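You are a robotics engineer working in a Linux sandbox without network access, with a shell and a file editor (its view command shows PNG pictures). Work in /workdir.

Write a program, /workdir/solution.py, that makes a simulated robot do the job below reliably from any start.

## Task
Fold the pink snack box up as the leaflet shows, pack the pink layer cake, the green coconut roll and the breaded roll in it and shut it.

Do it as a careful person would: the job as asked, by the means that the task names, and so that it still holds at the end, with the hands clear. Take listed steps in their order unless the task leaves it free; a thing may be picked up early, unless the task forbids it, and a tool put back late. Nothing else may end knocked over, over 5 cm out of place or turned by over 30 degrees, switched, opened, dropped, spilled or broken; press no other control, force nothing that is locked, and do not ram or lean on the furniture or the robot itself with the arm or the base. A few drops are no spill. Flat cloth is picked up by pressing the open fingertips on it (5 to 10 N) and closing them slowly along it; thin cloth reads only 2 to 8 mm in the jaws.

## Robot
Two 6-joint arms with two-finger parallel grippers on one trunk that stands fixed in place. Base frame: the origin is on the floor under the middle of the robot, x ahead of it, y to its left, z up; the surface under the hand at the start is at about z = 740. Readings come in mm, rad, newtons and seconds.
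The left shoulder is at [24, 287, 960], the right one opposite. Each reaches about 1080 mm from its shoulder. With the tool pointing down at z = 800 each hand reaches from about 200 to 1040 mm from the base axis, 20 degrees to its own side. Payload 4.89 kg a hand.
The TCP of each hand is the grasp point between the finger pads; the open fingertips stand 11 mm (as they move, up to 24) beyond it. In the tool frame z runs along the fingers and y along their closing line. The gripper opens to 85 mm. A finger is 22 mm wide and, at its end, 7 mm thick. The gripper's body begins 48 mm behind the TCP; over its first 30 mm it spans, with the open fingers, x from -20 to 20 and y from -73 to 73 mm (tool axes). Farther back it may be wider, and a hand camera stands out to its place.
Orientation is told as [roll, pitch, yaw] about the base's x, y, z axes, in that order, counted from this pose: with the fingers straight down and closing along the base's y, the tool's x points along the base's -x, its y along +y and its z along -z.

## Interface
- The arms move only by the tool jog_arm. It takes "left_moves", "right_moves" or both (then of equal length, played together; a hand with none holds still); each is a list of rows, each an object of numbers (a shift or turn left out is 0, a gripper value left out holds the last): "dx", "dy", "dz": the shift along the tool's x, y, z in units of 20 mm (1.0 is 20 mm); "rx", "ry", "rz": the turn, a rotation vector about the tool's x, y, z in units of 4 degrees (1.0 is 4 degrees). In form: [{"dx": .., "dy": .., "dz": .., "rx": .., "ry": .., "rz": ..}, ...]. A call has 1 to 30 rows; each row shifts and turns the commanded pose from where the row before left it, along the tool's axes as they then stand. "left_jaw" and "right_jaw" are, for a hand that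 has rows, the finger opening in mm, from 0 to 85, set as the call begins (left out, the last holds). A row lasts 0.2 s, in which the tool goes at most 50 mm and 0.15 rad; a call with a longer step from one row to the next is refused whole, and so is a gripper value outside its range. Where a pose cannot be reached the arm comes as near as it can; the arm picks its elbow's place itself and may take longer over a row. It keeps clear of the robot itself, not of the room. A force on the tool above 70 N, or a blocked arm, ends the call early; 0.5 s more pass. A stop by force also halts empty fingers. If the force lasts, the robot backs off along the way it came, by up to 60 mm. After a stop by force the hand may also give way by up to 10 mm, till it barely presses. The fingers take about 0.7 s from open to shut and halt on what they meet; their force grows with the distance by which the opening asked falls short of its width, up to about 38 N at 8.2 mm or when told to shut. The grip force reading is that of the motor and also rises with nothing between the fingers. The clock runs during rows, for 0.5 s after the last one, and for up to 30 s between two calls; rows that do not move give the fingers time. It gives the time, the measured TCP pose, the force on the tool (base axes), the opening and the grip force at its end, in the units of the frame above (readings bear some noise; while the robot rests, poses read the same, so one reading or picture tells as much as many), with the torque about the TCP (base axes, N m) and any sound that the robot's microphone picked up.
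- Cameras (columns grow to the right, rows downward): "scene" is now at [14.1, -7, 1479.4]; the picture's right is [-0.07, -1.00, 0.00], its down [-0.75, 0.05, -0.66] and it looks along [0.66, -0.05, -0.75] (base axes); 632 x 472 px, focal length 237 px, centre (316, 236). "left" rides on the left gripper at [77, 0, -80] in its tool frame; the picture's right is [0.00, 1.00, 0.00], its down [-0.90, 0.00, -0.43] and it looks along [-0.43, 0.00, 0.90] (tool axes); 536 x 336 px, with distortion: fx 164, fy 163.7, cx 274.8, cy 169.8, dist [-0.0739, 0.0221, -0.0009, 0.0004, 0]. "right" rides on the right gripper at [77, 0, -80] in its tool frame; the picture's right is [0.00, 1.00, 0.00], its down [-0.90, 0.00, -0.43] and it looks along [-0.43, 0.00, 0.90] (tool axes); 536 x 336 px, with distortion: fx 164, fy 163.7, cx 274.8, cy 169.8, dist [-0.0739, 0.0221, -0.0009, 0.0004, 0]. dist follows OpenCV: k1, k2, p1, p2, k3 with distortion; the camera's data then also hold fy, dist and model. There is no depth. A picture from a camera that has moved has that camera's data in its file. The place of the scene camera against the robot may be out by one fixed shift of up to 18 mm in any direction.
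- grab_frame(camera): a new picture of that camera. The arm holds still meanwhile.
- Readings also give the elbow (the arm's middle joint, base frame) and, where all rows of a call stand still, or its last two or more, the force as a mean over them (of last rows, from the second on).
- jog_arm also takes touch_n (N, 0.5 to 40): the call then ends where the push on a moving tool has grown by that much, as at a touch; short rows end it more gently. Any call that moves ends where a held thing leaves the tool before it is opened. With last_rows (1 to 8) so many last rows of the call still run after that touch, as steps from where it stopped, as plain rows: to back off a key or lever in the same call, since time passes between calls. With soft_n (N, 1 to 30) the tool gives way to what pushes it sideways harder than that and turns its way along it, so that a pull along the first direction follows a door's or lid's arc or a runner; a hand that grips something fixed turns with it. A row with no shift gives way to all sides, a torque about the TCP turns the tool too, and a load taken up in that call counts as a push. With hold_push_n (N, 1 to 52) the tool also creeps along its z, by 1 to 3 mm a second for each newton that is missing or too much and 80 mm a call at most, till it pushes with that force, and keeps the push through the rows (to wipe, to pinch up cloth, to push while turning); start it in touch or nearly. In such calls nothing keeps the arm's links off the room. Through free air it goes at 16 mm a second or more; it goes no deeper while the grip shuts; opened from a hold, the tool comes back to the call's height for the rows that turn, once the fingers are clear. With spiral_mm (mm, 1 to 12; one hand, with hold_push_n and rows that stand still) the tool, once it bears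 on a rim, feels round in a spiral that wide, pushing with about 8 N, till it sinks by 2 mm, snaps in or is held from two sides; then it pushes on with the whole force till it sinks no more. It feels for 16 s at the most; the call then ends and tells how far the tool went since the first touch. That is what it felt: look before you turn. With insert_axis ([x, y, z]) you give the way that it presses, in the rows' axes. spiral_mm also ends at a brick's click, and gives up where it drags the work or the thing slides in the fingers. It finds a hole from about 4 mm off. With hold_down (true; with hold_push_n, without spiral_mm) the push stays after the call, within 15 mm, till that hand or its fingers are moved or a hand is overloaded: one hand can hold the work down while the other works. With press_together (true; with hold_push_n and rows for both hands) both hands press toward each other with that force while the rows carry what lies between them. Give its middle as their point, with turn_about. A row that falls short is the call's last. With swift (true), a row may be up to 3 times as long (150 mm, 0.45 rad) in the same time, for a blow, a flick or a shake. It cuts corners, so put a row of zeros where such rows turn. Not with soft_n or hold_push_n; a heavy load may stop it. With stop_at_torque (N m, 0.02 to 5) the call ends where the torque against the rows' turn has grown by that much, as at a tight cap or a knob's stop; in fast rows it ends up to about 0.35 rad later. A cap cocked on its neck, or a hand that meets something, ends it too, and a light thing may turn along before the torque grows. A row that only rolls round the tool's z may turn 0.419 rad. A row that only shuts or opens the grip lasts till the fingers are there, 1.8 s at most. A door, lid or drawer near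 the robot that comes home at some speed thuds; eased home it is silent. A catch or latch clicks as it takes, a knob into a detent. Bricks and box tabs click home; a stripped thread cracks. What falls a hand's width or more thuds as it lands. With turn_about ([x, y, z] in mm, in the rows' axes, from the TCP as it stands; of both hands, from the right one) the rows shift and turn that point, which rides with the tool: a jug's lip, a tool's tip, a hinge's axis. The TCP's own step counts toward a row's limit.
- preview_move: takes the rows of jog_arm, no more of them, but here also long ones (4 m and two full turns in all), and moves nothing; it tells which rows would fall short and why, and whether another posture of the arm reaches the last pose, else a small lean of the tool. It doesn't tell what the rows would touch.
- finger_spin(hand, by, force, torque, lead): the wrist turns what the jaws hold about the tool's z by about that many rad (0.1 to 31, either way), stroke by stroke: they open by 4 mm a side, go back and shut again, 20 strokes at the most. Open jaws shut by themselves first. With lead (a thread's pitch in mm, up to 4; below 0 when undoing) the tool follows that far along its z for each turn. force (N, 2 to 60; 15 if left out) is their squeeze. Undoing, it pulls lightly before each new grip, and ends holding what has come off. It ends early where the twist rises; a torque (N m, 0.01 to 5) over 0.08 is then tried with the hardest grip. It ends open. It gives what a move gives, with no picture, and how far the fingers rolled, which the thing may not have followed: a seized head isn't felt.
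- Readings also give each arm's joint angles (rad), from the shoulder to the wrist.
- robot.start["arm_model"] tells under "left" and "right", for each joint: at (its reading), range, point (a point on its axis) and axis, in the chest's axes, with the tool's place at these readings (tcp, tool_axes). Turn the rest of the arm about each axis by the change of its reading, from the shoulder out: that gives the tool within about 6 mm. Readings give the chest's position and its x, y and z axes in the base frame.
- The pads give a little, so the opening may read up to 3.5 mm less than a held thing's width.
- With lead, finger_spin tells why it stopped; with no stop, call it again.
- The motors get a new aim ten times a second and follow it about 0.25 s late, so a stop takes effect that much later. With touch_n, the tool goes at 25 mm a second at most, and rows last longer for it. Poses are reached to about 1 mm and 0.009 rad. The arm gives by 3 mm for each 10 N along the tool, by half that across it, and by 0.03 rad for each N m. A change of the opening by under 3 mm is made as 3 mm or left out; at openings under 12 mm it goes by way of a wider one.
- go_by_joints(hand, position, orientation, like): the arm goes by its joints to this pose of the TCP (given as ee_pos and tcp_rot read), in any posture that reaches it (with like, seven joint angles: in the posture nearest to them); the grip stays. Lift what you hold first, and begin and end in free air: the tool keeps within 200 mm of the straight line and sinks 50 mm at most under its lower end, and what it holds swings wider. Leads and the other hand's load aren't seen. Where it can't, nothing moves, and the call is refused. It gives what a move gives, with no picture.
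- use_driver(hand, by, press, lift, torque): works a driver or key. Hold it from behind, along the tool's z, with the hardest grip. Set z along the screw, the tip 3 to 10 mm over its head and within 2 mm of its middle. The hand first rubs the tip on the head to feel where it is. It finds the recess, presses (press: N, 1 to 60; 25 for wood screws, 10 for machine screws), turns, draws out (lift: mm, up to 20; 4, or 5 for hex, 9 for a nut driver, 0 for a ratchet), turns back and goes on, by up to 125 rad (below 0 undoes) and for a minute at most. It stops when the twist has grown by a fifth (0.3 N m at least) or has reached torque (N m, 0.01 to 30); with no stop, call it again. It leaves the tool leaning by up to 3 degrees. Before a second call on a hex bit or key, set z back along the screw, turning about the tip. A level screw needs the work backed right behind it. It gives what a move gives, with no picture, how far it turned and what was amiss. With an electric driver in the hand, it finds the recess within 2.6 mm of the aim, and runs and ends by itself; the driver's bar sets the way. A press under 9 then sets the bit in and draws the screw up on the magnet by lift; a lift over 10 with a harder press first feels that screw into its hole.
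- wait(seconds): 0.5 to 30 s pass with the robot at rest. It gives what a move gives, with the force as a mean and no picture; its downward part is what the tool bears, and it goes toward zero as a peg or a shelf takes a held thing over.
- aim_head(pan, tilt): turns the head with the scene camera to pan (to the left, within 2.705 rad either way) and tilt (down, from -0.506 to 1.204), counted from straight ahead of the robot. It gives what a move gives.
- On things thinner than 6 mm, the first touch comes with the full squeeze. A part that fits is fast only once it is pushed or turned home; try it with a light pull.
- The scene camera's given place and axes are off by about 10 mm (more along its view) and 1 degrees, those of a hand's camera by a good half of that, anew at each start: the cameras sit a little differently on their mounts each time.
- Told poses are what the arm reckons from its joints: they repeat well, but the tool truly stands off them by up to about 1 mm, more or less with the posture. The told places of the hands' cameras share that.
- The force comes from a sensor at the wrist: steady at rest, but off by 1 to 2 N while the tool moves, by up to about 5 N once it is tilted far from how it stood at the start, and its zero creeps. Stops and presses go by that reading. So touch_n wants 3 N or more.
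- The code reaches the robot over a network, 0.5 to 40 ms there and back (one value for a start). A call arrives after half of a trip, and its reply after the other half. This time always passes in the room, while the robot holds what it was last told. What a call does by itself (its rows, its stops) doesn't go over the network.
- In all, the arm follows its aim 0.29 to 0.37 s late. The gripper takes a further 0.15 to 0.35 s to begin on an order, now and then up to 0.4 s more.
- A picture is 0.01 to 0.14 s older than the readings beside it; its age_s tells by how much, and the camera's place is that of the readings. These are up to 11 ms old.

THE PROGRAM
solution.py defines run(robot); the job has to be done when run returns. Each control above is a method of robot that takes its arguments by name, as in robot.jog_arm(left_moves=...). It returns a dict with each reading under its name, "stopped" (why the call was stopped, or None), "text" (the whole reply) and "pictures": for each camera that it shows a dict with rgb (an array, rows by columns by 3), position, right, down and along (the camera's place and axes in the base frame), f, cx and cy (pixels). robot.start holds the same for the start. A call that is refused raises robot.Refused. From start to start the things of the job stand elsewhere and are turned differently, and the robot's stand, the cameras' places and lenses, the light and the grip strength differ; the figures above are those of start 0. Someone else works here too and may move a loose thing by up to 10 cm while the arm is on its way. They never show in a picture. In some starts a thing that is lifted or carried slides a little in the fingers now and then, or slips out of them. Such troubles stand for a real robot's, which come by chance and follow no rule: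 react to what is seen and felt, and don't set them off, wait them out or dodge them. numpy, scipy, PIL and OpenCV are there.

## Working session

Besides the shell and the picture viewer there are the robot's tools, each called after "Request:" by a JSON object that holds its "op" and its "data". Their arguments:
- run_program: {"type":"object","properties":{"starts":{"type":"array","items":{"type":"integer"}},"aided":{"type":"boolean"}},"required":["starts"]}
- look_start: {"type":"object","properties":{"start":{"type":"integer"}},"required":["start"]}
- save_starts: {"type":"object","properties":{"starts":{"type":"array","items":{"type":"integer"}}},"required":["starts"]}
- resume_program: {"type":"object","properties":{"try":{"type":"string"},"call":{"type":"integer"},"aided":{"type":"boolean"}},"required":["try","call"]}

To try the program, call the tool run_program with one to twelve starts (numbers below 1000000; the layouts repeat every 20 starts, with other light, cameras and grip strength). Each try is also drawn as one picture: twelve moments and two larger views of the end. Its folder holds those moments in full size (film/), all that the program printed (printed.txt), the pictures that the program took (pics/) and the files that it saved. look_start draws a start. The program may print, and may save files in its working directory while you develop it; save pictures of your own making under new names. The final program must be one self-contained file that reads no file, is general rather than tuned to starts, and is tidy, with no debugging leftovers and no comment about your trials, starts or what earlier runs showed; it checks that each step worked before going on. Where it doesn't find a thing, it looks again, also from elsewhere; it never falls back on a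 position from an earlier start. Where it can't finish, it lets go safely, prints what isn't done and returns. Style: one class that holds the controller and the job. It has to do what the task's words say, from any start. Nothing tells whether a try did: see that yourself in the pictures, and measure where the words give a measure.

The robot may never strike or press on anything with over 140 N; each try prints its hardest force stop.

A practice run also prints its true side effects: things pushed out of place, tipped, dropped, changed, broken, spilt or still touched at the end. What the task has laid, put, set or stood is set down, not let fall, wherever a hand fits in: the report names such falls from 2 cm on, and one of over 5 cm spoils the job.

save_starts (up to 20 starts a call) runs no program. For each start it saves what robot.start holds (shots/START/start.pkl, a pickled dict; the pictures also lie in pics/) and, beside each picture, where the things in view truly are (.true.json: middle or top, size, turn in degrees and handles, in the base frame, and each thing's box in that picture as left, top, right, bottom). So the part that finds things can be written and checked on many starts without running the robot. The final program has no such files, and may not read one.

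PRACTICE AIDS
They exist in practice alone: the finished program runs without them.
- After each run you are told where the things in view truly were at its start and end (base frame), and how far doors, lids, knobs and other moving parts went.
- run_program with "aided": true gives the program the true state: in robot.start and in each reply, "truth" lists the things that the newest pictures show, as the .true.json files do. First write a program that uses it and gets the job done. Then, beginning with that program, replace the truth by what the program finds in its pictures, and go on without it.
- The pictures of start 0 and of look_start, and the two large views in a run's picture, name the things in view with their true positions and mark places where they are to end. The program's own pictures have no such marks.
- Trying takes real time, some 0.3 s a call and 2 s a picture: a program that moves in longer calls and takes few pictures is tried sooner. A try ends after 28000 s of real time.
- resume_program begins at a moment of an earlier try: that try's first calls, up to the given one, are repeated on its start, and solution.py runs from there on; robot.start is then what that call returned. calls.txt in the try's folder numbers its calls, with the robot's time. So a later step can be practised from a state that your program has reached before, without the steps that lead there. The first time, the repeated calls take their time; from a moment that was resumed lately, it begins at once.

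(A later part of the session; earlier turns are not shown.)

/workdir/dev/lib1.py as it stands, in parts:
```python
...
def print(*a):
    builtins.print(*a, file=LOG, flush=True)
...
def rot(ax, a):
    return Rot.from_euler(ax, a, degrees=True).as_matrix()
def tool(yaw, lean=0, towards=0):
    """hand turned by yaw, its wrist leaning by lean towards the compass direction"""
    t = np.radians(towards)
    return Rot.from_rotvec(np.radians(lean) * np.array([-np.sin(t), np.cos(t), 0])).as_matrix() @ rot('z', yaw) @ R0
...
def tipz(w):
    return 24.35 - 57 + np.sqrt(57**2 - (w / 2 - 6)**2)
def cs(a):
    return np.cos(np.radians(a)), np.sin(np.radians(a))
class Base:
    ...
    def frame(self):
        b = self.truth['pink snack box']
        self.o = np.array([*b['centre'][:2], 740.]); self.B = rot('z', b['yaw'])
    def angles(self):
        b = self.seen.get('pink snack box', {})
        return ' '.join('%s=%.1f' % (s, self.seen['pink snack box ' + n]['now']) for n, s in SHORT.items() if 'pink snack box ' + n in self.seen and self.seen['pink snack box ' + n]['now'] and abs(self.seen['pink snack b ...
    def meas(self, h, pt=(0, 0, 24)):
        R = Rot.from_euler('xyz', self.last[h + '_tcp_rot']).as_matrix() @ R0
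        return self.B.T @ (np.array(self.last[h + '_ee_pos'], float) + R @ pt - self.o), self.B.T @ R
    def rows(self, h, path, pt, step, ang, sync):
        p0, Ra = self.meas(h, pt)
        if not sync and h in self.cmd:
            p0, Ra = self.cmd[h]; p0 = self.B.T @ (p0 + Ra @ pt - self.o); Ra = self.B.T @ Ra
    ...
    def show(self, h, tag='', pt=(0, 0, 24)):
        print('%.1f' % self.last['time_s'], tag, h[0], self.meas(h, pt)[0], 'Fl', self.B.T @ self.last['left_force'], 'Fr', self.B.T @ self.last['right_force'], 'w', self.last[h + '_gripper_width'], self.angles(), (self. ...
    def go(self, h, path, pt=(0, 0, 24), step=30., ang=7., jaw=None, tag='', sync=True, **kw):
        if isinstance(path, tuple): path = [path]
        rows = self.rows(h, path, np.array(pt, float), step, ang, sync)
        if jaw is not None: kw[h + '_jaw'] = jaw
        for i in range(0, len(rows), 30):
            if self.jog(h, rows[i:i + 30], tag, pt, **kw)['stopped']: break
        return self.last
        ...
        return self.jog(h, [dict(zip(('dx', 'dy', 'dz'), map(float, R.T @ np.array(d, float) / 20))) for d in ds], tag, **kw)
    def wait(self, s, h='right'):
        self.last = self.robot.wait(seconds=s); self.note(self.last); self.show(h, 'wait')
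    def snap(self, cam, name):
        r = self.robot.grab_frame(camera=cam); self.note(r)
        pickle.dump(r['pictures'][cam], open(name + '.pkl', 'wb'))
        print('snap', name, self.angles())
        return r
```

Request:
{"op": "run_program", "data": {"starts": [19], "aided": true}}

```text
start 19: the program ran to its end; ended at 119 s after 72 calls; force stops 0; side effects: kue box is still touched; picture: runs/013_start19/film.png
truly, at the start (base frame, mm): pink snack box middle [595.0, 20.0, 741.0], turned 2.0 degrees; pink layer cake middle [575.0, -220.0, 754.0], turned -97.0 degrees; pink snack box inside top [595.0, 21.0, 743.0], turned 2.0 degrees; green coconut roll middle [650.0, -224.0, 755.0], turned -93.0 degrees; breaded roll middle [725.0, -228.0, 755.0], turned -89.0 degrees; pink snack box back wall middle [591.0, 111.0, 741.0], turned to -0.0 degrees (shut 90.0, open 0.0); pink snack box left back ear middle [480.0, 106.0, 741.0], turned to 0.0 degrees (shut 90.0, open 0.0); pink snack box lid middle [588.0, 198.0, 741.0], turned to -0.0 degrees (shut 90.0, open 0.0); steel cake dish middle [650.0, -224.0, 744.0], turned -93.0 degrees; pink snack box left lid wing middle [487.0, 196.0, 741.0], turned to 0.0 degrees (shut 90.0, open 0.0); pink snack box left side middle [483.0, 15.0, 741.0], turned to -0.0 degrees (shut 90.0, open 0.0); square bamboo tray middle [638.0, -480.0, 751.0], turned -90.0 degrees; pink snack box right back ear middle [703.0, 115.0, 741.0], turned to 0.0 degrees (shut 90.0, open 0.0); pink snack box lid flap middle [584.0, 280.0, 741.0], turned to 0.0 degrees (shut 90.0, open 0.0); pink snack box right lid wing middle [688.0, 205.0, 741.0], turned to 0.0 degrees (shut 90.0, open 0.0); pink snack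 box inner wall middle [601.0, -128.0, 741.0], turned to -0.0 degrees (shut 90.0, open 0.0)
truly, at the end (base frame, mm): pink snack box middle [593.0, 20.0, 741.0], turned 2.0 degrees; pink layer cake middle [575.0, -220.0, 754.0], turned -97.0 degrees; pink snack box inside top [592.0, 22.0, 743.0], turned 2.0 degrees; green coconut roll middle [650.0, -224.0, 755.0], turned -93.0 degrees; breaded roll middle [725.0, -228.0, 755.0], turned -89.0 degrees; pink snack box right side middle [704.0, 24.0, 742.0], turned to 0.0 degrees (shut 90.0, open 0.0); pink snack box back wall middle [589.0, 112.0, 741.0], turned to 0.0 degrees (shut 90.0, open 0.0); pink snack box left side middle [481.0, 16.0, 742.0], turned to 0.0 degrees (shut 90.0, open 0.0); pink snack box right front ear middle [707.0, -69.0, 742.0], turned to 0.0 degrees (shut 90.0, open 0.0); pink snack box front wall middle [596.0, -72.0, 742.0], turned to 0.0 degrees (shut 90.0, open 0.0); pink snack box left back ear middle [478.0, 107.0, 742.0], turned to 0.0 degrees (shut 90.0, open 0.0); pink snack box right back ear middle [701.0, 115.0, 742.0], turned to 0.0 degrees (shut 90.0, open 0.0); pink snack box wall top middle [597.0, -100.0, 742.0], turned to -0.0 degrees (shut 90.0, open 0.0); pink snack box left front ear middle [484.0, -77.0, 742.0], turned to 0.0 degrees (shut 90.0, open 0.0); pink snack box lid middle [586.0, 198.0, 742.0], turned to -0.0 degrees (shut 90.0, open 0.0); pink snack box inner wall middle [598.0, -128.0, 742.0], turned to -0.0 degrees (shut 90.0, open 0.0)
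truly, parts that move: pink snack box back wall turns from 90 (shut) to 0 (open) degrees: -0 at the start, -0 to -0 on the way, 0 at the end; pink snack box left back ear turns from 90 (shut) to 0 (open) degrees: 0 at the start, 0 to 0 on the way, 0 at the end; pink snack box lid turns from 90 (shut) to 0 (open) degrees: -0 at the start, -0 to -0 on the way, -0 at the end; pink snack box left lid wing turns from 90 (shut) to 0 (open) degrees: 0 at the start, 0 to 0 on the way, 0 at the end; pink snack box left side turns from 90 (shut) to 0 (open) degrees: -0 at the start, -0 to -0 on the way, 0 at the end; pink snack box right back ear turns from 90 (shut) to 0 (open) degrees: 0 at the start, 0 to 0 on the way, 0 at the end; pink snack box lid flap turns from 90 (shut) to 0 (open) degrees: 0 at the start, 0 to 0 on the way, 0 at the end; pink snack box right lid wing turns from 90 (shut) to 0 (open) degrees: 0 at the start, 0 to 0 on the way, 0 at the end
```

```bash
cd /workdir && dev/pr | sed 's/Fl \[[^]]*\]//; s/w 0.0//; s/, 741.0//' | awk '/^ \[/{printf "%s",$0;next}{printf "\n%s",$0}' | sed 's/Fr \[[^]]*\]//'
```

```text
/workdir/runs/013_start19
0 [ -95.4 -340.6 -0.4] [-0.9, -0.3, 2.4]
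10 [ -95.4 -340.2 -0.7] [-1.5, 0.6, 1.8]
20 [ -95. -340.1 -1.1] [-1.2, 0.4, 1.4]
30 [ -95. -340.1 -1.3] [-0.2, -0.1, 1.9]
40 [ -94.5 -340.2 29.1] [-1.6, 0.6, -1.4]
50 [ -94.6 -340.4 58.6] [-2, 0.3, -1.1]
70.0 lean 0 r [141. -10.5 0.3]    box [595, 20] 2.0 0 
71.6 r [136. -10.9 1. ]    RS=0.8 box [595, 20] 2.0 0 
72.8 r [135.8 -10.9 1.5]    RS=1.5 box [595, 20] 2.0 0  [11.5, 0.11, -0.03] [0.005, -0.016, 0.035]
74.0 r [135.6 -10.8 2.7]    RS=2.9 box [594, 20] 2.0 0  [11.11, -0.12, -0.34] [0.005, -0.016, 0.035]
75.3 r [135.6 -10.6 4. ]    RS=4.3 box [594, 20] 2.0 0  [11.21, -0.08, -0.65] [0.005, -0.016, 0.035]
76.5 r [135.2 -10.6 5. ]    RS=5.6 box [594, 20] 2.0 0  [10.94, -0.04, -0.72] [0.003, -0.016, 0.035]
77.7 r [135.1 -10.6 5. ]    RS=5.6 box [594, 20] 2.0 0  [10.73, 0.06, -0.7] [0.003, -0.016, 0.035]
78.9 r [135. -10.6 6.3]    RS=7.1 box [594, 20] 2.0 0  [8.21, 0.16, -1.02] [0.003, -0.012, 0.035]
80.2 r [134.8 -10.5 7. ]    RS=7.9 box [594, 20] 2.0 0  [8.27, 0.22, -1.36] [0.003, -0.014, 0.035]
81.4 r [134.8 -10.4 8.2]    RS=9.3 box [594, 20] 2.0 0  [8.37, 0.05, -1.41] [0.003, -0.014, 0.035]
82.6 r [134.6 -10.5 8.7]    RS=10.1 box [594, 20] 2.0 0  [8.37, -0.12, -1.55] [0.005, -0.014, 0.035]
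83.8 r [130.9 -9.4 10.4]    box [594, 20] 2.0 0  [3.32, 0.61, -0.47] [0.005, -0.004, 0.035]
87.1 lean 3 r [141.3 -10.1 1.1]    box [594, 20] 2.0 0 
88.7 r [136.1 -10.2 1. ]    RS=0.2 box [594, 20] 2.0 0 
89.9 r [136.1 -10.3 2.1]    RS=1.2 box [594, 20] 2.0 0  [10.1, 0.33, 0.04] [0, 0.04, 0.035]
91.2 r [135.9 -10.1 3. ]    RS=2.1 box [594, 20] 2.0 0  [9.82, 0.21, -0.12] [0, 0.04, 0.035]
92.4 r [135.6 -10. 3.5]    RS=2.9 box [594, 20] 2.0 0  [9.03, 0.02, -0.54] [0, 0.042, 0.035]
93.6 r [135.6 -10.2 4.9]    RS=4.5 box [594, 20] 2.0 0  [9.46, 0.03, -0.61] [0, 0.04, 0.035]
94.8 r [135.7 -10. 5.7]    RS=5.4 box [594, 20] 2.0 0  [9.13, -0.08, -0.9] [0, 0.04, 0.035]
96.0 r [135.5 -10. 6.5]    RS=6.3 box [594, 20] 2.0 0  [9.12, -0.05, -1.02] [0, 0.04, 0.035]
97.3 r [135.1 -9.9 8. ]    RS=8.0 box [594, 20] 2.0 0  [9.28, -0.01, -1.13] [0, 0.04, 0.035]
98.5 r [135. -9.9 8.9]    RS=8.9 box [593, 20] 2.0 0  [9.03, 0.05, -1.18] [0, 0.04, 0.035]
99.7 r [135. -9.6 9.7]    RS=9.6 box [593, 20] 2.0 0  [9.13, 0.2, -1.14] [0, 0.04, 0.035]
100.9 r [134.7 -9.8 10.4]    RS=9.9 box [593, 20] 2.0 0  [8.85, 0.25, -0.91] [0, 0.04, 0.035]
104.2 lean -3 r [141.2 -9.9 -0. ]    box [594, 20] 2.0 0 
105.8 r [137. -9.4 1. ]    RS=1.1 box [593, 20] 2.0 0 
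107.0 r [136.6 -9.8 1.7]    RS=2.2 box [593, 20] 2.0 0  [12.33, 1.89, -0.44] [0.002, -0.066, 0.033]
108.3 r [136.4 -10.2 2.7]    RS=3.3 box [593, 20] 2.0 0  [12.4, 2.02, -0.31] [0, -0.066, 0.033]
109.5 r [136.4 -10.3 3.5]    RS=4.0 box [593, 20] 2.0 0  [12.15, -0.06, -0.5] [0, -0.065, 0.033]
110.7 r [136.1 -10. 4. ]    RS=4.7 box [593, 20] 2.0 0  [12.11, -0.03, -0.6] [0, -0.065, 0.033]
111.9 r [135.8 -9.8 5.5]    RS=6.3 box [593, 20] 2.0 0  [12.1, 0.04, -0.66] [-0.002, -0.065, 0.033]
113.2 r [135.7 -9.7 6. ]    RS=6.8 box [593, 20] 2.0 0  [12.34, 0.08, -0.64] [-0.002, -0.065, 0.033]
114.4 r [135.6 -9.7 7. ]    RS=8.3 box [593, 20] 2.0 0  [12.26, -0.05, -0.74] [-0.002, -0.065, 0.033]
115.6 r [135.3 -9.8 7.8]    RS=9.2 box [593, 20] 2.0 0  [10.35, 0.15, -1.16] [-0.002, -0.063, 0.033]
116.8 r [135. -9.7 8.6]    RS=9.9 box [593, 20] 2.0 0  [10.16, 0.13, -1.31] [-0.002, -0.063, 0.033]
118.0 r [134.9 -10. 9.2]    RS=10.7 box [593, 20] 2.0 0  [9.97, 0.19, -1.37] [-0.002, -0.063, 0.033]
```

```bash
cd /workdir && python3 - <<'EOF'
s=open('dev/lib1.py').read()
s=s.replace("""self.B = rot('z', b['yaw'])
""","""self.B = rot('z', b['yaw'])
        M = {'back wall': (0, 66.6), 'front wall': (0, -66.6), 'left side': (-86.6, 0), 'right side': (86.6, 0)}
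        num = den = 0
        for n in ('back wall', 'front wall', 'left side', 'right side', 'lid', 'lid flap', 'wall top', 'inner wall'):
            x = self.seen.get('pink snack box ' + n)
            for k in ('centre', 'pivot') if x else ():
                v = self.B.T @ (np.array(x[k]) - self.o)
                num += v[0] * v[1] * (1 if 'side' in n else -1); den += v[0]**2 + v[1]**2
        self.B = rot('z', b['yaw'] + np.clip(np.degrees(num / (den + 1e4)), -.5, .5))
""")
s=s.replace("print('%.1f' % self.last['time_s'], tag,","if tag or self.last['stopped']: print('%.1f' % self.last['time_s'], tag,")
s=s.replace("def wait(self, s, h='right'):","def wait(self, s, h='right', tag='wait'):").replace("self.show(h, 'wait')","self.show(h, tag)")
open('dev/lib1.py','w').write(s)
EOF
cat > dev/steps.py <<'EOF'
def hold(b, h, x, y, lean=35, w=30, depth=9):
    L = tool(-90, lean, 90) if h == 'left' else tool(90, lean, -90)
    pt = [11, 0, tipz(w)]
    b.go(h, [([x, y, 70], L), ([x, y, 6], L)], jaw=w, pt=pt)
    b.go(h, ([x, y, 3 - depth], L), step=3, pt=pt, tag='hold')
def side(b, s):
    R = tool(0); pt = np.array([11 * s, 0, 24]); y = 0
    b.go('right', [([143 * s, -100, 110], R), ([143 * s, y, 60], R), ([143 * s, y, 4], R)], jaw=0, pt=pt)
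    b.frame()
    b.go('right', ([141 * s, y, -.5], R), pt=pt)
    b.go('right', ([130 * s, y, -.5], R), pt=pt, sync=False, step=2, tag='edge')
    def P(a, r, y=0):
        c, n = cs(a)
        return ([s * (86.6 + r * c + 1.5 * n), y, 1 + r * n - 1.5 * c], R)
    b.go('right', [P(a, 43.5) for a in np.arange(2, 21, 2)], pt=pt, sync=False, tag='20')
    b.go('right', [P(a, 43.5 + (a - 20) / 8) for a in np.arange(23, 48, 3)], pt=pt, sync=False, tag='47')
    b.go('right', [P(a, np.interp(a, [50, 60, 90], [46, 43, 42]), np.interp(a, [60, 100], [0, -25])) for a in np.arange(50, 136, 5)], pt=pt, sync=False, tag='135')
    for t in (0, 3, 10, 30) if s > 0 else (0,):
        if t:
            b.go('right', [P(a, 42, -25) for a in np.arange(65, 136, 10)], pt=pt, sync=False)
            b.wait(t)
        b.go('right', [P(a, 42, -25) for a in np.arange(125, 50, -10)], pt=pt, sync=False, tag='rest')
    b.go('right', [([120 * s, -40, 70], R), ([120 * s, -110, 110], R)], pt=pt)
def ear(b, h, s, e):
    R = tool(90 if h == 'right' else -90); w = 85
    pt = np.array([0, 0, 11]); z = 16
    def P(x, y): return ([s * (x + 42.5), e * y, z], R)
    b.go(h, [([s * 158, e * 95, 90], R), P(116, 95)], jaw=85, pt=pt, step=20)
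    b.frame()
    for x, y in ((100, 95), (85, 92), (70, 82), (58, 65), (55, 50), (60, 36)):
        b.go(h, P(x, y), pt=pt, step=5, tag='ear')
    for w in (50, 30, 15, 8):
        b.go(h, ([s * (92 - w * .2), e * 36, z + tipz(w) - 11], R), pt=pt, step=2, tag='pinch', jaw=w)
    b.wait(1, h)
    b.go(h, ([s * 78, e * 36, z + 13], R), pt=pt, step=3, tag='open', jaw=70)
    b.go(h, ([s * 78, e * 36, 90], R), pt=pt, step=10, tag='up')
EOF
cat dev/lib1.py dev/steps.py > solution.py; cat >> solution.py <<'EOF'
def run(robot):
    b = Base(robot)
    hold(b, 'left', 0, 15)
    side(b, 1); side(b, -1)
    b.snap('left', 'l0')
    ear(b, 'right', -1, -1)
    b.snap('right', 'r0'); b.snap('left', 'l1')
EOF
```

```text
(no output)
```

Request:
{"op": "run_program", "data": {"starts": [19], "aided": true}}

```text
start 19: the program ran to its end; ended at 130 s after 44 calls; force stops 0; side effects: kue box is still touched; picture: runs/014_start19/film.png
truly, at the start (base frame, mm): pink snack box middle [595.0, 20.0, 741.0], turned 2.0 degrees; pink layer cake middle [575.0, -220.0, 754.0], turned -97.0 degrees; pink snack box inside top [595.0, 21.0, 743.0], turned 2.0 degrees; green coconut roll middle [650.0, -224.0, 755.0], turned -93.0 degrees; breaded roll middle [725.0, -228.0, 755.0], turned -89.0 degrees; pink snack box back wall middle [591.0, 111.0, 741.0], turned to -0.0 degrees (shut 90.0, open 0.0); pink snack box left back ear middle [480.0, 106.0, 741.0], turned to 0.0 degrees (shut 90.0, open 0.0); pink snack box lid middle [588.0, 198.0, 741.0], turned to -0.0 degrees (shut 90.0, open 0.0); steel cake dish middle [650.0, -224.0, 744.0], turned -93.0 degrees; pink snack box left lid wing middle [487.0, 196.0, 741.0], turned to 0.0 degrees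 (shut 90.0, open 0.0); pink snack box left side middle [483.0, 15.0, 741.0], turned to -0.0 degrees (shut 90.0, open 0.0); square bamboo tray middle [638.0, -480.0, 751.0], turned -90.0 degrees; pink snack box right back ear middle [703.0, 115.0, 741.0], turned to 0.0 degrees (shut 90.0, open 0.0); pink snack box lid flap middle [584.0, 280.0, 741.0], turned to 0.0 degrees (shut 90.0, open 0.0); pink snack box right lid wing middle [688.0, 205.0, 741.0], turned to 0.0 degrees (shut 90.0, open 0.0); pink snack box inner wall middle [601.0, -128.0, 741.0], turned to -0.0 degrees (shut 90.0, open 0.0)
truly, at the end (base frame, mm): pink snack box middle [608.0, 38.0, 741.0], turned -10.0 degrees; pink layer cake middle [575.0, -220.0, 754.0], turned -97.0 degrees; pink snack box inside top [608.0, 40.0, 743.0], turned -10.0 degrees; green coconut roll middle [650.0, -224.0, 755.0], turned -93.0 degrees; breaded roll middle [725.0, -228.0, 755.0], turned -89.0 degrees; pink snack box left front ear middle [497.0, -37.0, 765.0], turned to 1.3 degrees (shut 90.0, open 0.0); pink snack box left side middle [512.0, 54.0, 764.0], turned to 65.4 degrees (shut 90.0, open 0.0); pink snack box back wall middle [623.0, 129.0, 741.0], turned to 0.0 degrees (shut 90.0, open 0.0); pink snack box front wall middle [592.0, -52.0, 742.0], turned to 0.1 degrees (shut 90.0, open 0.0); pink snack box left back ear middle [528.0, 144.0, 764.0], turned to 0.0 degrees (shut 90.0, open 0.0); pink snack box right side middle [718.0, 19.0, 742.0], turned to 0.1 degrees (shut 90.0, open 0.0); pink snack box wall top middle [588.0, -80.0, 742.0], turned to -0.0 degrees (shut 90.0, open 0.0); pink snack box inner wall middle [583.0, -108.0, 742.0], turned to -0.0 degrees (shut 90.0, open 0.0); pink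 snack box right back ear middle [733.0, 109.0, 742.0], turned to 0.0 degrees (shut 90.0, open 0.0); pink snack box right front ear middle [702.0, -72.0, 742.0], turned to 0.0 degrees (shut 90.0, open 0.0); pink snack box lid middle [638.0, 214.0, 741.0], turned to -0.0 degrees (shut 90.0, open 0.0)
truly, parts that move: pink snack box back wall turns from 90 (shut) to 0 (open) degrees: -0 at the start, -0 to -0 on the way, 0 at the end; pink snack box left back ear turns from 90 (shut) to 0 (open) degrees: 0 at the start, 0 to 0 on the way, 0 at the end; pink snack box lid turns from 90 (shut) to 0 (open) degrees: -0 at the start, -0 to -0 on the way, -0 at the end; pink snack box left lid wing turns from 90 (shut) to 0 (open) degrees: 0 at the start, 0 to 0 on the way, 0 at the end; pink snack box left side turns from 90 (shut) to 0 (open) degrees: -0 at the start, -0 to 130.5 on the way, 65.4 at the end; pink snack box right back ear turns from 90 (shut) to 0 (open) degrees: 0 at the start, 0 to 0 on the way, 0 at the end; pink snack box lid flap turns from 90 (shut) to 0 (open) degrees: 0 at the start, 0 to 0 on the way, 0 at the end; pink snack box right lid wing turns from 90 (shut) to 0 (open) degrees: 0 at the start, 0 to 0 on the way, 0 at the end
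```

```bash
cd /workdir && dev/pr | sed 's/Fl \[[^]]*\]//; s/w 0.0//; s/, 741.0//'
```

```text
/workdir/runs/014_start19
5.7 hold l [ 0.4 14.8 1.8]  Fr [-0.2 0.2 0. ] w 30.0 box [595, 20] 2.0 0 
12.3 edge r [134.8 -1.3 0.8]  Fr [11.3 0.6 0.2]  RS=0.6 box [593, 20] 2.0 0 
15.0 20 r [128.9 -0.3 14.2]  Fr [-0.1 0.4 0.1]  box [593, 20] 2.0 0 
17.4 47 r [120.7 -0.7 34.5]  Fr [-0.3 0.1 -0.4]  box [593, 20] 2.0 0 
21.6 135 r [ 58.9 -25.2 32.2]  Fr [0. 0.1 0.4]  box [593, 20] 2.0 0 
23.8 rest r [113.1 -25.3 34.5]  Fr [-0.4 0.3 0.3]  box [594, 20] 2.0 0 
29.6 wait r [ 69.4 -25.3 32. ]  Fr [-0.2 0.2 0.3]  box [594, 20] 2.0 0 
32.0 rest r [112.6 -25.4 34.8]  Fr [-0.3 0.3 0.2]  box [594, 20] 2.0 0 
44.7 wait r [ 69.4 -25.4 32.3]  Fr [-0.2 0.4 0.2]  box [594, 20] 2.0 0 
46.9 rest r [112.6 -25.3 34.7]  Fr [-0.2 0.2 0.2]  box [594, 20] 2.0 0 
79.7 wait r [ 69.6 -25.2 32.5]  Fr [0.2 0.2 0.3]  box [594, 20] 2.0 0 
81.9 rest r [113. -25.6 34.4]  Fr [-0.4 0.4 0.1]  box [594, 20] 2.0 0 
90.0 edge r [-134.2 -0.2 -1.3]  Fr [-9. -1.2 1.8]  box [596, 20] 2.0 0 
92.6 20 r [-131.9 -0. 11.6]  Fr [-8.7 -0.3 -1.9]  LS=14.7 box [597, 20] 2.0 0 
95.0 47 r [-122.1 -0. 32.6]  Fr [-3.9 0.2 -1.4]  LS=40.6 box [597, 20] 2.0 0 
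99.2 135 r [-59. -24.7 32.2]  Fr [-1.3 0.4 2.8]  LS=130.5 box [597, 20] 2.0 0 
101.5 rest r [-112.8 -24.7 33.8]  Fr [ 0.2 0.4 -0.1]  LS=65.4 box [597, 20] 2.0 0 
snap l0 LS=65.4 box [597, 20] 2.0 0
108.8 ear r [-144.3 -96.1 18.1]  Fr [-15. -7.8 14.8] w 80.0 LS=44.3 LFE=-3.0 box [600, 22] 4.0 0 
110.2 ear r [-126.4 -93.5 16.7]  Fr [-13.8 -11.5 17.6] w 78.8 LS=52.9 LFE=-1.4 box [600, 23] 4.0 0 
111.6 ear r [-110.2 -82.6 18.7]  Fr [ -9.2 -15.5 24.4] w 77.5 LS=70.3 LFE=-0.7 box [601, 23] 4.0 0 
113.2 ear r [-97.2 -66.2 18.7]  Fr [ -3.6 -20.4 29.1] w 76.8 LS=85.6 LFE=2.2 box [602, 27] 1.0 0 
114.8 ear r [-92.6 -53.9 27.6]  Fr [ 3. -7.3 25.5] w 79.6 LS=100.5 LFE=5.8 box [604, 32, 742.0] -4.0 0 stopped in row 4 (left hand): the held thing left the tool; the comman 
116.4 ear r [-105.6 -37.1 16.2]  Fr [ -7.1 -11.4 28.5] w 76.4 LS=75.9 LFE=11.7 box [608, 38, 742.0] -9.0 0 
119.6 pinch r [-83.9 -33.4 15. ]  Fr [-0.6 0.2 0.2] w 50.4 LS=65.9 LFE=2.6 box [608, 38] -10.0 0 
121.8 pinch r [-85.7 -35.3 28.9]  Fr [-0.5 0.5 -0.4] w 30.4 LS=76.0 LFE=4.3 box [608, 38] -10.0 0 
123.5 pinch r [-88.7 -36.4 29.1]  Fr [-0.7 0.6 -0.1] w 14.4 LS=81.2 LFE=5.0 box [608, 38] -10.0 0 
124.9 pinch r [-90.7 -36.2 29. ]  Fr [ 0.8 -0.2 0. ] w 8.0 LS=82.0 LFE=8.6 box [608, 38] -10.0 0 
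126.4 wait r [-90.6 -36.2 16.1]  Fr [ 0.5 -0.1 -0.1] w 8.0 LS=82.0 LFE=8.6 box [608, 38] -10.0 0 
128.0 open r [-77.5 -35.9 29.5]  Fr [-0.8 0.3 0.3] w 69.9 LS=65.4 LFE=1.3 box [608, 38] -10.0 0 
130.1 up r [-78. -35.8 89.7]  Fr [-0.3 0.7 -0.1] w 69.9 LS=65.4 LFE=1.3 box [608, 38] -10.0 0 
snap r0 LS=65.4 LFE=1.3 box [608, 38] -10.0 0
snap l1 LS=65.4 LFE=1.3 box [608, 38] -10.0 0
```

```bash
cd /workdir && python3 - <<'EOF'
s=open('dev/steps.py').read()
s=s.replace("""    b.go('right', ([130 * s, y, -.5], R), pt=pt, sync=False, step=2, tag='edge')
""","""    b.go('right', ([131 * s, y, -.5], R), pt=pt, sync=False, step=2, tag='edge')
    b.go('right', ([130.5 * s, y, 6], R), pt=pt, sync=False, step=1.5, tag='pre')
    b.go('right', [([131 * s, y, 2], R), ([141 * s, y, 2], R), ([141 * s, y, -.5], R)], pt=pt, sync=False, step=2, tag='off')
    b.go('right', ([131 * s, y, -.5], R), pt=pt, sync=False, step=2, tag='edge')
""")
open('dev/steps.py','w').write(s)
EOF
cat dev/lib1.py dev/steps.py > solution.py; cat >> solution.py <<'EOF'
def run(robot):
    b = Base(robot)
    hold(b, 'left', 0, 15)
    side(b, 1); side(b, -1)
    b.snap('right', 'r0'); b.snap('left', 'l1')
EOF
```

```text
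(no output)
```

Request:
{"op": "run_program", "data": {"starts": [19,12], "aided": true}}

```text
start 19: the program ran to its end; ended at 115 s after 35 calls; force stops 0; side effects: kue box is still touched; picture: runs/015_start19/film.png
truly, at the start (base frame, mm): pink snack box middle [595.0, 20.0, 741.0], turned 2.0 degrees; pink layer cake middle [575.0, -220.0, 754.0], turned -97.0 degrees; pink snack box inside top [595.0, 21.0, 743.0], turned 2.0 degrees; green coconut roll middle [650.0, -224.0, 755.0], turned -93.0 degrees; breaded roll middle [725.0, -228.0, 755.0], turned -89.0 degrees; pink snack box back wall middle [591.0, 111.0, 741.0], turned to -0.0 degrees (shut 90.0, open 0.0); pink snack box left back ear middle [480.0, 106.0, 741.0], turned to 0.0 degrees (shut 90.0, open 0.0); pink snack box lid middle [588.0, 198.0, 741.0], turned to -0.0 degrees (shut 90.0, open 0.0); steel cake dish middle [650.0, -224.0, 744.0], turned -93.0 degrees; pink snack box left lid wing middle [487.0, 196.0, 741.0], turned to 0.0 degrees (shut 90.0, open 0.0); pink snack box left side middle [483.0, 15.0, 741.0], turned to -0.0 degrees (shut 90.0, open 0.0); square bamboo tray middle [638.0, -480.0, 751.0], turned -90.0 degrees; pink snack box right back ear middle [703.0, 115.0, 741.0], turned to 0.0 degrees (shut 90.0, open 0.0); pink snack box lid flap middle [584.0, 280.0, 741.0], turned to 0.0 degrees (shut 90.0, open 0.0); pink snack box right lid wing middle [688.0, 205.0, 741.0], turned to 0.0 degrees (shut 90.0, open 0.0); pink snack box inner wall middle [601.0, -128.0, 741.0], turned to -0.0 degrees (shut 90.0, open 0.0)
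truly, at the end (base frame, mm): pink snack box middle [597.0, 20.0, 741.0], turned 2.0 degrees; pink layer cake middle [575.0, -220.0, 754.0], turned -97.0 degrees; pink snack box inside top [597.0, 22.0, 743.0], turned 2.0 degrees; green coconut roll middle [650.0, -224.0, 755.0], turned -93.0 degrees; breaded roll middle [725.0, -228.0, 755.0], turned -89.0 degrees; pink snack box back wall middle [594.0, 112.0, 741.0], turned to 0.0 degrees (shut 90.0, open 0.0); pink snack box right side middle [688.0, 24.0, 766.0], turned to 78.6 degrees (shut 90.0, open 0.0); pink snack box left side middle [500.0, 17.0, 764.0], turned to 65.3 degrees (shut 90.0, open 0.0); pink snack box front wall middle [600.0, -72.0, 742.0], turned to 0.0 degrees (shut 90.0, open 0.0); pink snack box right back ear middle [685.0, 115.0, 766.0], turned to 0.0 degrees (shut 90.0, open 0.0); pink snack box left front ear middle [504.0, -76.0, 764.0], turned to 0.0 degrees (shut 90.0, open 0.0); pink snack box left back ear middle [497.0, 108.0, 764.0], turned to 0.0 degrees (shut 90.0, open 0.0); pink snack box wall top middle [601.0, -100.0, 742.0], turned to -0.0 degrees (shut 90.0, open 0.0); pink snack box right front ear middle [692.0, -69.0, 766.0], turned to 0.0 degrees (shut 90.0, open 0.0); pink snack box lid middle [590.0, 198.0, 742.0], turned to -0.0 degrees (shut 90.0, open 0.0); pink snack box inner wall middle [603.0, -128.0, 742.0], turned to -0.0 degrees (shut 90.0, open 0.0)
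truly, parts that move: pink snack box back wall turns from 90 (shut) to 0 (open) degrees: -0 at the start, -0 to -0 on the way, 0 at the end; pink snack box left back ear turns from 90 (shut) to 0 (open) degrees: 0 at the start, 0 to 0 on the way, 0 at the end; pink snack box lid turns from 90 (shut) to 0 (open) degrees: -0 at the start, -0 to -0 on the way, -0 at the end; pink snack box left lid wing turns from 90 (shut) to 0 (open) degrees: 0 at the start, 0 to 0 on the way, 0 at the end; pink snack box left side turns from 90 (shut) to 0 (open) degrees: -0 at the start, -0.1 to 130.3 on the way, 65.3 at the end; pink snack box right back ear turns from 90 (shut) to 0 (open) degrees: 0 at the start, 0 to 0 on the way, 0 at the end; pink snack box lid flap turns from 90 (shut) to 0 (open) degrees: 0 at the start, 0 to 0 on the way, 0 at the end; pink snack box right lid wing turns from 90 (shut) to 0 (open) degrees: 0 at the start, 0 to 0 on the way, 0 at the end

start 12: the program ran to its end; ended at 120 s after 35 calls; force stops 0; side effects: kue box is still touched; picture: runs/015_start12/film.png
truly, at the start (base frame, mm): pink snack box middle [620.0, 7.0, 741.0], turned -3.0 degrees; pink layer cake middle [563.0, -265.0, 754.0], turned -90.0 degrees; pink snack box inside top [620.0, 9.0, 743.0], turned -3.0 degrees; green coconut roll middle [638.0, -260.0, 755.0], turned -86.0 degrees; breaded roll middle [713.0, -255.0, 755.0], turned -82.0 degrees; pink snack box back wall middle [625.0, 99.0, 741.0], turned to -0.0 degrees (shut 90.0, open 0.0); pink snack box right back ear middle [736.0, 93.0, 741.0], turned to 0.0 degrees (shut 90.0, open 0.0); pink snack box right side middle [732.0, 1.0, 741.0], turned to -0.0 degrees (shut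 90.0, open 0.0); pink snack box lid middle [629.0, 185.0, 741.0], turned to -0.0 degrees (shut 90.0, open 0.0); square bamboo tray middle [638.0, -480.0, 751.0], turned -90.0 degrees; pink snack box right lid wing middle [730.0, 183.0, 741.0], turned to 0.0 degrees (shut 90.0, open 0.0); pink snack box left back ear middle [513.0, 103.0, 741.0], turned to 0.0 degrees (shut 90.0, open 0.0); pink snack box left side middle [509.0, 12.0, 741.0], turned to -0.0 degrees (shut 90.0, open 0.0); pink snack box front wall middle [616.0, -85.0, 741.0], turned to -0.0 degrees (shut 90.0, open 0.0); pink snack box right front ear middle [727.0, -91.0, 741.0], turned to -0.0 degrees (shut 90.0, open 0.0); pink snack box left lid wing middle [529.0, 193.0, 741.0], turned to 0.0 degrees (shut 90.0, open 0.0)
truly, at the end (base frame, mm): pink snack box middle [624.0, 7.0, 741.0], turned -3.0 degrees; pink layer cake middle [563.0, -265.0, 754.0], turned -90.0 degrees; pink snack box inside top [624.0, 9.0, 743.0], turned -3.0 degrees; green coconut roll middle [638.0, -260.0, 755.0], turned -86.0 degrees; breaded roll middle [713.0, -255.0, 755.0], turned -82.0 degrees; pink snack box back wall middle [630.0, 99.0, 741.0], turned to 0.0 degrees (shut 90.0, open 0.0); pink snack box right side middle [715.0, 2.0, 766.0], turned to 79.5 degrees (shut 90.0, open 0.0); pink snack box left side middle [513.0, 13.0, 742.0], turned to 1.0 degrees (shut 90.0, open 0.0); pink snack box front wall middle [619.0, -85.0, 742.0], turned to 0.0 degrees (shut 90.0, open 0.0); pink snack box right back ear middle [720.0, 93.0, 766.0], turned to -0.0 degrees (shut 90.0, open 0.0); pink snack box left back ear middle [518.0, 104.0, 742.0], turned to 0.0 degrees (shut 90.0, open 0.0); pink snack box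 left front ear middle [508.0, -79.0, 742.0], turned to 0.0 degrees (shut 90.0, open 0.0); pink snack box wall top middle [618.0, -113.0, 742.0], turned to -0.0 degrees (shut 90.0, open 0.0); pink snack box right front ear middle [710.0, -91.0, 766.0], turned to -0.0 degrees (shut 90.0, open 0.0); pink snack box lid middle [635.0, 185.0, 741.0], turned to 0.0 degrees (shut 90.0, open 0.0); pink snack box inner wall middle [616.0, -141.0, 742.0], turned to -0.0 degrees (shut 90.0, open 0.0)
truly, parts that move: pink snack box back wall turns from 90 (shut) to 0 (open) degrees: -0 at the start, -0 to -0 on the way, 0 at the end; pink snack box right back ear turns from 90 (shut) to 0 (open) degrees: 0 at the start, 0 to 0 on the way, -0 at the end; pink snack box right side turns from 90 (shut) to 0 (open) degrees: -0 at the start, -0 to 134 on the way, 79.5 at the end; pink snack box lid turns from 90 (shut) to 0 (open) degrees: -0 at the start, -0 to -0 on the way, 0 at the end; pink snack box right lid wing turns from 90 (shut) to 0 (open) degrees: 0 at the start, 0 to 0 on the way, 0 at the end; pink snack box left back ear turns from 90 (shut) to 0 (open) degrees: 0 at the start, 0 to 0 on the way, 0 at the end; pink snack box left side turns from 90 (shut) to 0 (open) degrees: -0 at the start, -0 to 3.4 on the way, 1 at the end; pink snack box front wall turns from 90 (shut) to 0 (open) degrees: -0 at the start, -0 to -0 on the way, 0 at the end
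```

```bash
cd /workdir && (dev/pr 2; dev/pr) | sed 's/Fl \[[^]]*\]//; s/w 0.0//; s/, 741.0//'
```

```text
/workdir/runs/015_start12
5.6 hold l [-0. 14.8 2.2]  Fr [0.3 0. 0.1] w 30.7 box [620, 7] -3.0 0 
12.9 edge r [136.4 -0. 1.4]  Fr [13.8 0.1 0.9]  box [619, 7] -3.0 0 
14.6 pre r [135.9 -0.3 6.6]  Fr [14.7 -0.3 -0.2]  RS=6.0 box [619, 7] -3.0 0 
17.3 off r [140.8 0.3 1.5]  Fr [-2.6 -0.2 3.7]  RS=0.8 box [619, 7] -3.0 0 
19.0 edge r [136. 0.4 1.4]  Fr [12.8 2. 1.2]  RS=0.7 box [619, 7] -3.0 0 
21.7 20 r [133. -0.3 15.4]  Fr [12.3 0.1 -1.4]  RS=16.9 box [617, 7] -3.0 0 
24.2 47 r [122.6 0. 35.2]  Fr [ 6.6 -0.6 0.7]  RS=43.0 box [617, 7] -3.0 0 
28.5 135 r [ 58.5 -24.1 33. ]  Fr [1.6 1.3 3.6]  RS=132.9 box [618, 7] -3.0 0 
30.8 rest r [112.4 -24.6 34.8]  Fr [ 0. -0.2 0.7]  RS=66.8 box [618, 7] -3.0 0 
36.6 wait r [ 69.8 -24.3 32.6]  Fr [2.1 0.2 2.3]  RS=133.3 box [618, 7] -4.0 0 
38.9 rest r [113. -24.7 34.7]  Fr [-0.1 0.4 0.2]  RS=76.2 box [618, 7] -4.0 0 
51.7 wait r [ 69.5 -24.3 32.3]  Fr [ 2.4 -0.5 2.3]  RS=134.0 box [618, 7] -4.0 0 
54.0 rest r [112.1 -24.5 34.9]  Fr [0.3 0.5 0.7]  RS=79.6 box [618, 7] -4.0 0 
86.8 wait r [ 69.9 -24.7 32. ]  Fr [2.8 0.3 1.6]  RS=134.0 box [618, 7] -4.0 0 
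89.1 rest r [112.3 -24.4 34.6]  Fr [-0.3 0.5 0.9]  RS=79.6 box [618, 7] -4.0 0 
99.4 edge r [-132.7 -0.3 -0.6]  Fr [-0.6 0.8 0.5]  RS=79.5 box [622, 7] -3.0 0 stopped in row 5 (left hand): the held thing left the tool; the comman 
101.1 pre r [-130.5 -0.2 5.4]  Fr [-1.8 0.2 -1. ]  LS=3.4 RS=79.5 box [624, 7] -3.0 0 
104.8 off r [-140.4 -0.9 0.2]  Fr [0. 0. 0.4]  RS=79.5 box [624, 7] -3.0 0 
106.5 edge r [-131. -0.6 0.1]  Fr [-1.5 0.1 0.6]  RS=79.5 box [624, 7] -3.0 0 
109.2 20 r [-127.6 -0.5 15. ]  Fr [-0.1 0.1 -0.1]  LS=1.0 RS=79.5 box [625, 7] -3.0 0 
111.7 47 r [-119.9 -0. 34.7]  Fr [ 0.2 -0.2 -0.2]  LS=1.0 RS=79.5 box [625, 7] -3.0 0 
116.0 135 r [-57.7 -24.6 32.4]  Fr [-0.3 -0.1 0.6]  LS=1.0 RS=79.5 box [625, 7] -3.0 0 
118.3 rest r [-112.2 -25.3 34.9]  Fr [0.6 0.7 0.6]  LS=1.0 RS=79.5 box [625, 7] -3.0 0 
snap r0 LS=1.0 RS=79.5 box [624, 7] -3.0 0
snap l1 LS=1.0 RS=79.5 box [624, 7] -3.0 0
/workdir/runs/015_start19
5.7 hold l [ 0.4 14.8 1.8]  Fr [-0.2 0.2 0. ] w 30.0 box [595, 20] 2.0 0 
12.3 edge r [134.9 -0.8 0.4]  Fr [10.1 0.9 0.1]  RS=0.4 box [594, 20] 2.0 0 
14.0 pre r [134.3 -0.9 6.4]  Fr [ 8.5 -0.5 -1. ]  RS=7.4 box [593, 20] 2.0 0 
16.6 off r [141. -0.5 0. ]  Fr [-0.8 0.1 0.6]  RS=1.2 box [593, 20] 2.0 0 
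18.4 edge r [134.8 -0.8 0.9]  Fr [ 8.3 -0.2 -0.2]  RS=2.1 box [593, 20] 2.0 0 
21.0 20 r [132.1 -1. 15.4]  Fr [ 9.7 1.5 -0.7]  RS=18.9 box [593, 20] 2.0 0 
23.4 47 r [121.5 -1. 34.8]  Fr [ 3. -0.1 -1.5]  RS=44.1 box [593, 20] 2.0 0 
27.7 135 r [ 58.7 -25. 33.3]  Fr [1.1 0.5 2.9]  RS=131.6 box [593, 20] 2.0 0 
29.9 rest r [112.5 -25.1 35. ]  Fr [-0.3 0.1 -0.1]  RS=66.1 box [593, 20] 2.0 0 
35.6 wait r [ 69.7 -24.9 33.2]  Fr [1.5 0.9 2.5]  RS=131.4 box [593, 20] 2.0 0 
37.9 rest r [112. -25.3 34.8]  Fr [-0.5 0. -0.2]  RS=75.1 box [593, 20] 2.0 0 
50.6 wait r [ 69.5 -24.9 33. ]  Fr [ 1.2 -0. 2.1]  RS=131.9 box [594, 20] 2.0 0 
52.8 rest r [112.3 -25.3 34.9]  Fr [-0.1 0.3 0.4]  RS=78.2 box [594, 20] 2.0 0 
85.6 wait r [ 69.3 -25.1 32.6]  Fr [ 2.5 -0. 0.8]  RS=132.3 box [594, 20] 2.0 0 
87.8 rest r [111.8 -25.3 34.7]  Fr [-0.5 0.4 0.1]  RS=78.6 box [594, 20] 2.0 0 
95.8 edge r [-134.4 -0. -0.4]  Fr [-9.9 0.1 3.2]  RS=78.6 box [596, 20] 2.0 0 
97.5 pre r [-133.1 0.1 4.6]  Fr [-6.7 -0.2 -1.5]  LS=5.7 RS=78.6 box [597, 20] 2.0 0 
100.1 off r [-140.2 0.2 0.3]  Fr [-0.1 0.3 -0.1]  LS=1.3 RS=78.6 box [597, 20] 2.0 0 
101.7 edge r [-133.7 -0.4 -0.8]  Fr [-7. -0.1 0.2]  LS=0.4 RS=78.6 box [597, 20] 2.0 0 
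104.3 20 r [-131.3 -0.4 12.6]  Fr [-8.4 0.8 -1.7]  LS=16.0 RS=78.6 box [597, 20] 2.0 0 
106.7 47 r [-121.1 -0.4 33.5]  Fr [-3.8 0.8 -1.9]  LS=42.8 RS=78.6 box [597, 20] 2.0 0 
111.0 135 r [-58.1 -24.7 33. ]  Fr [-2.7 -0.5 2.5]  LS=130.3 RS=78.6 box [597, 20] 2.0 0 
113.2 rest r [-111.3 -25.5 34.7]  Fr [-0.3 0.4 0.1]  LS=65.3 RS=78.6 box [597, 20] 2.0 0 
snap r0 LS=65.3 RS=78.6 box [597, 20] 2.0 0
snap l1 LS=65.3 RS=78.6 box [597, 20] 2.0 0
```

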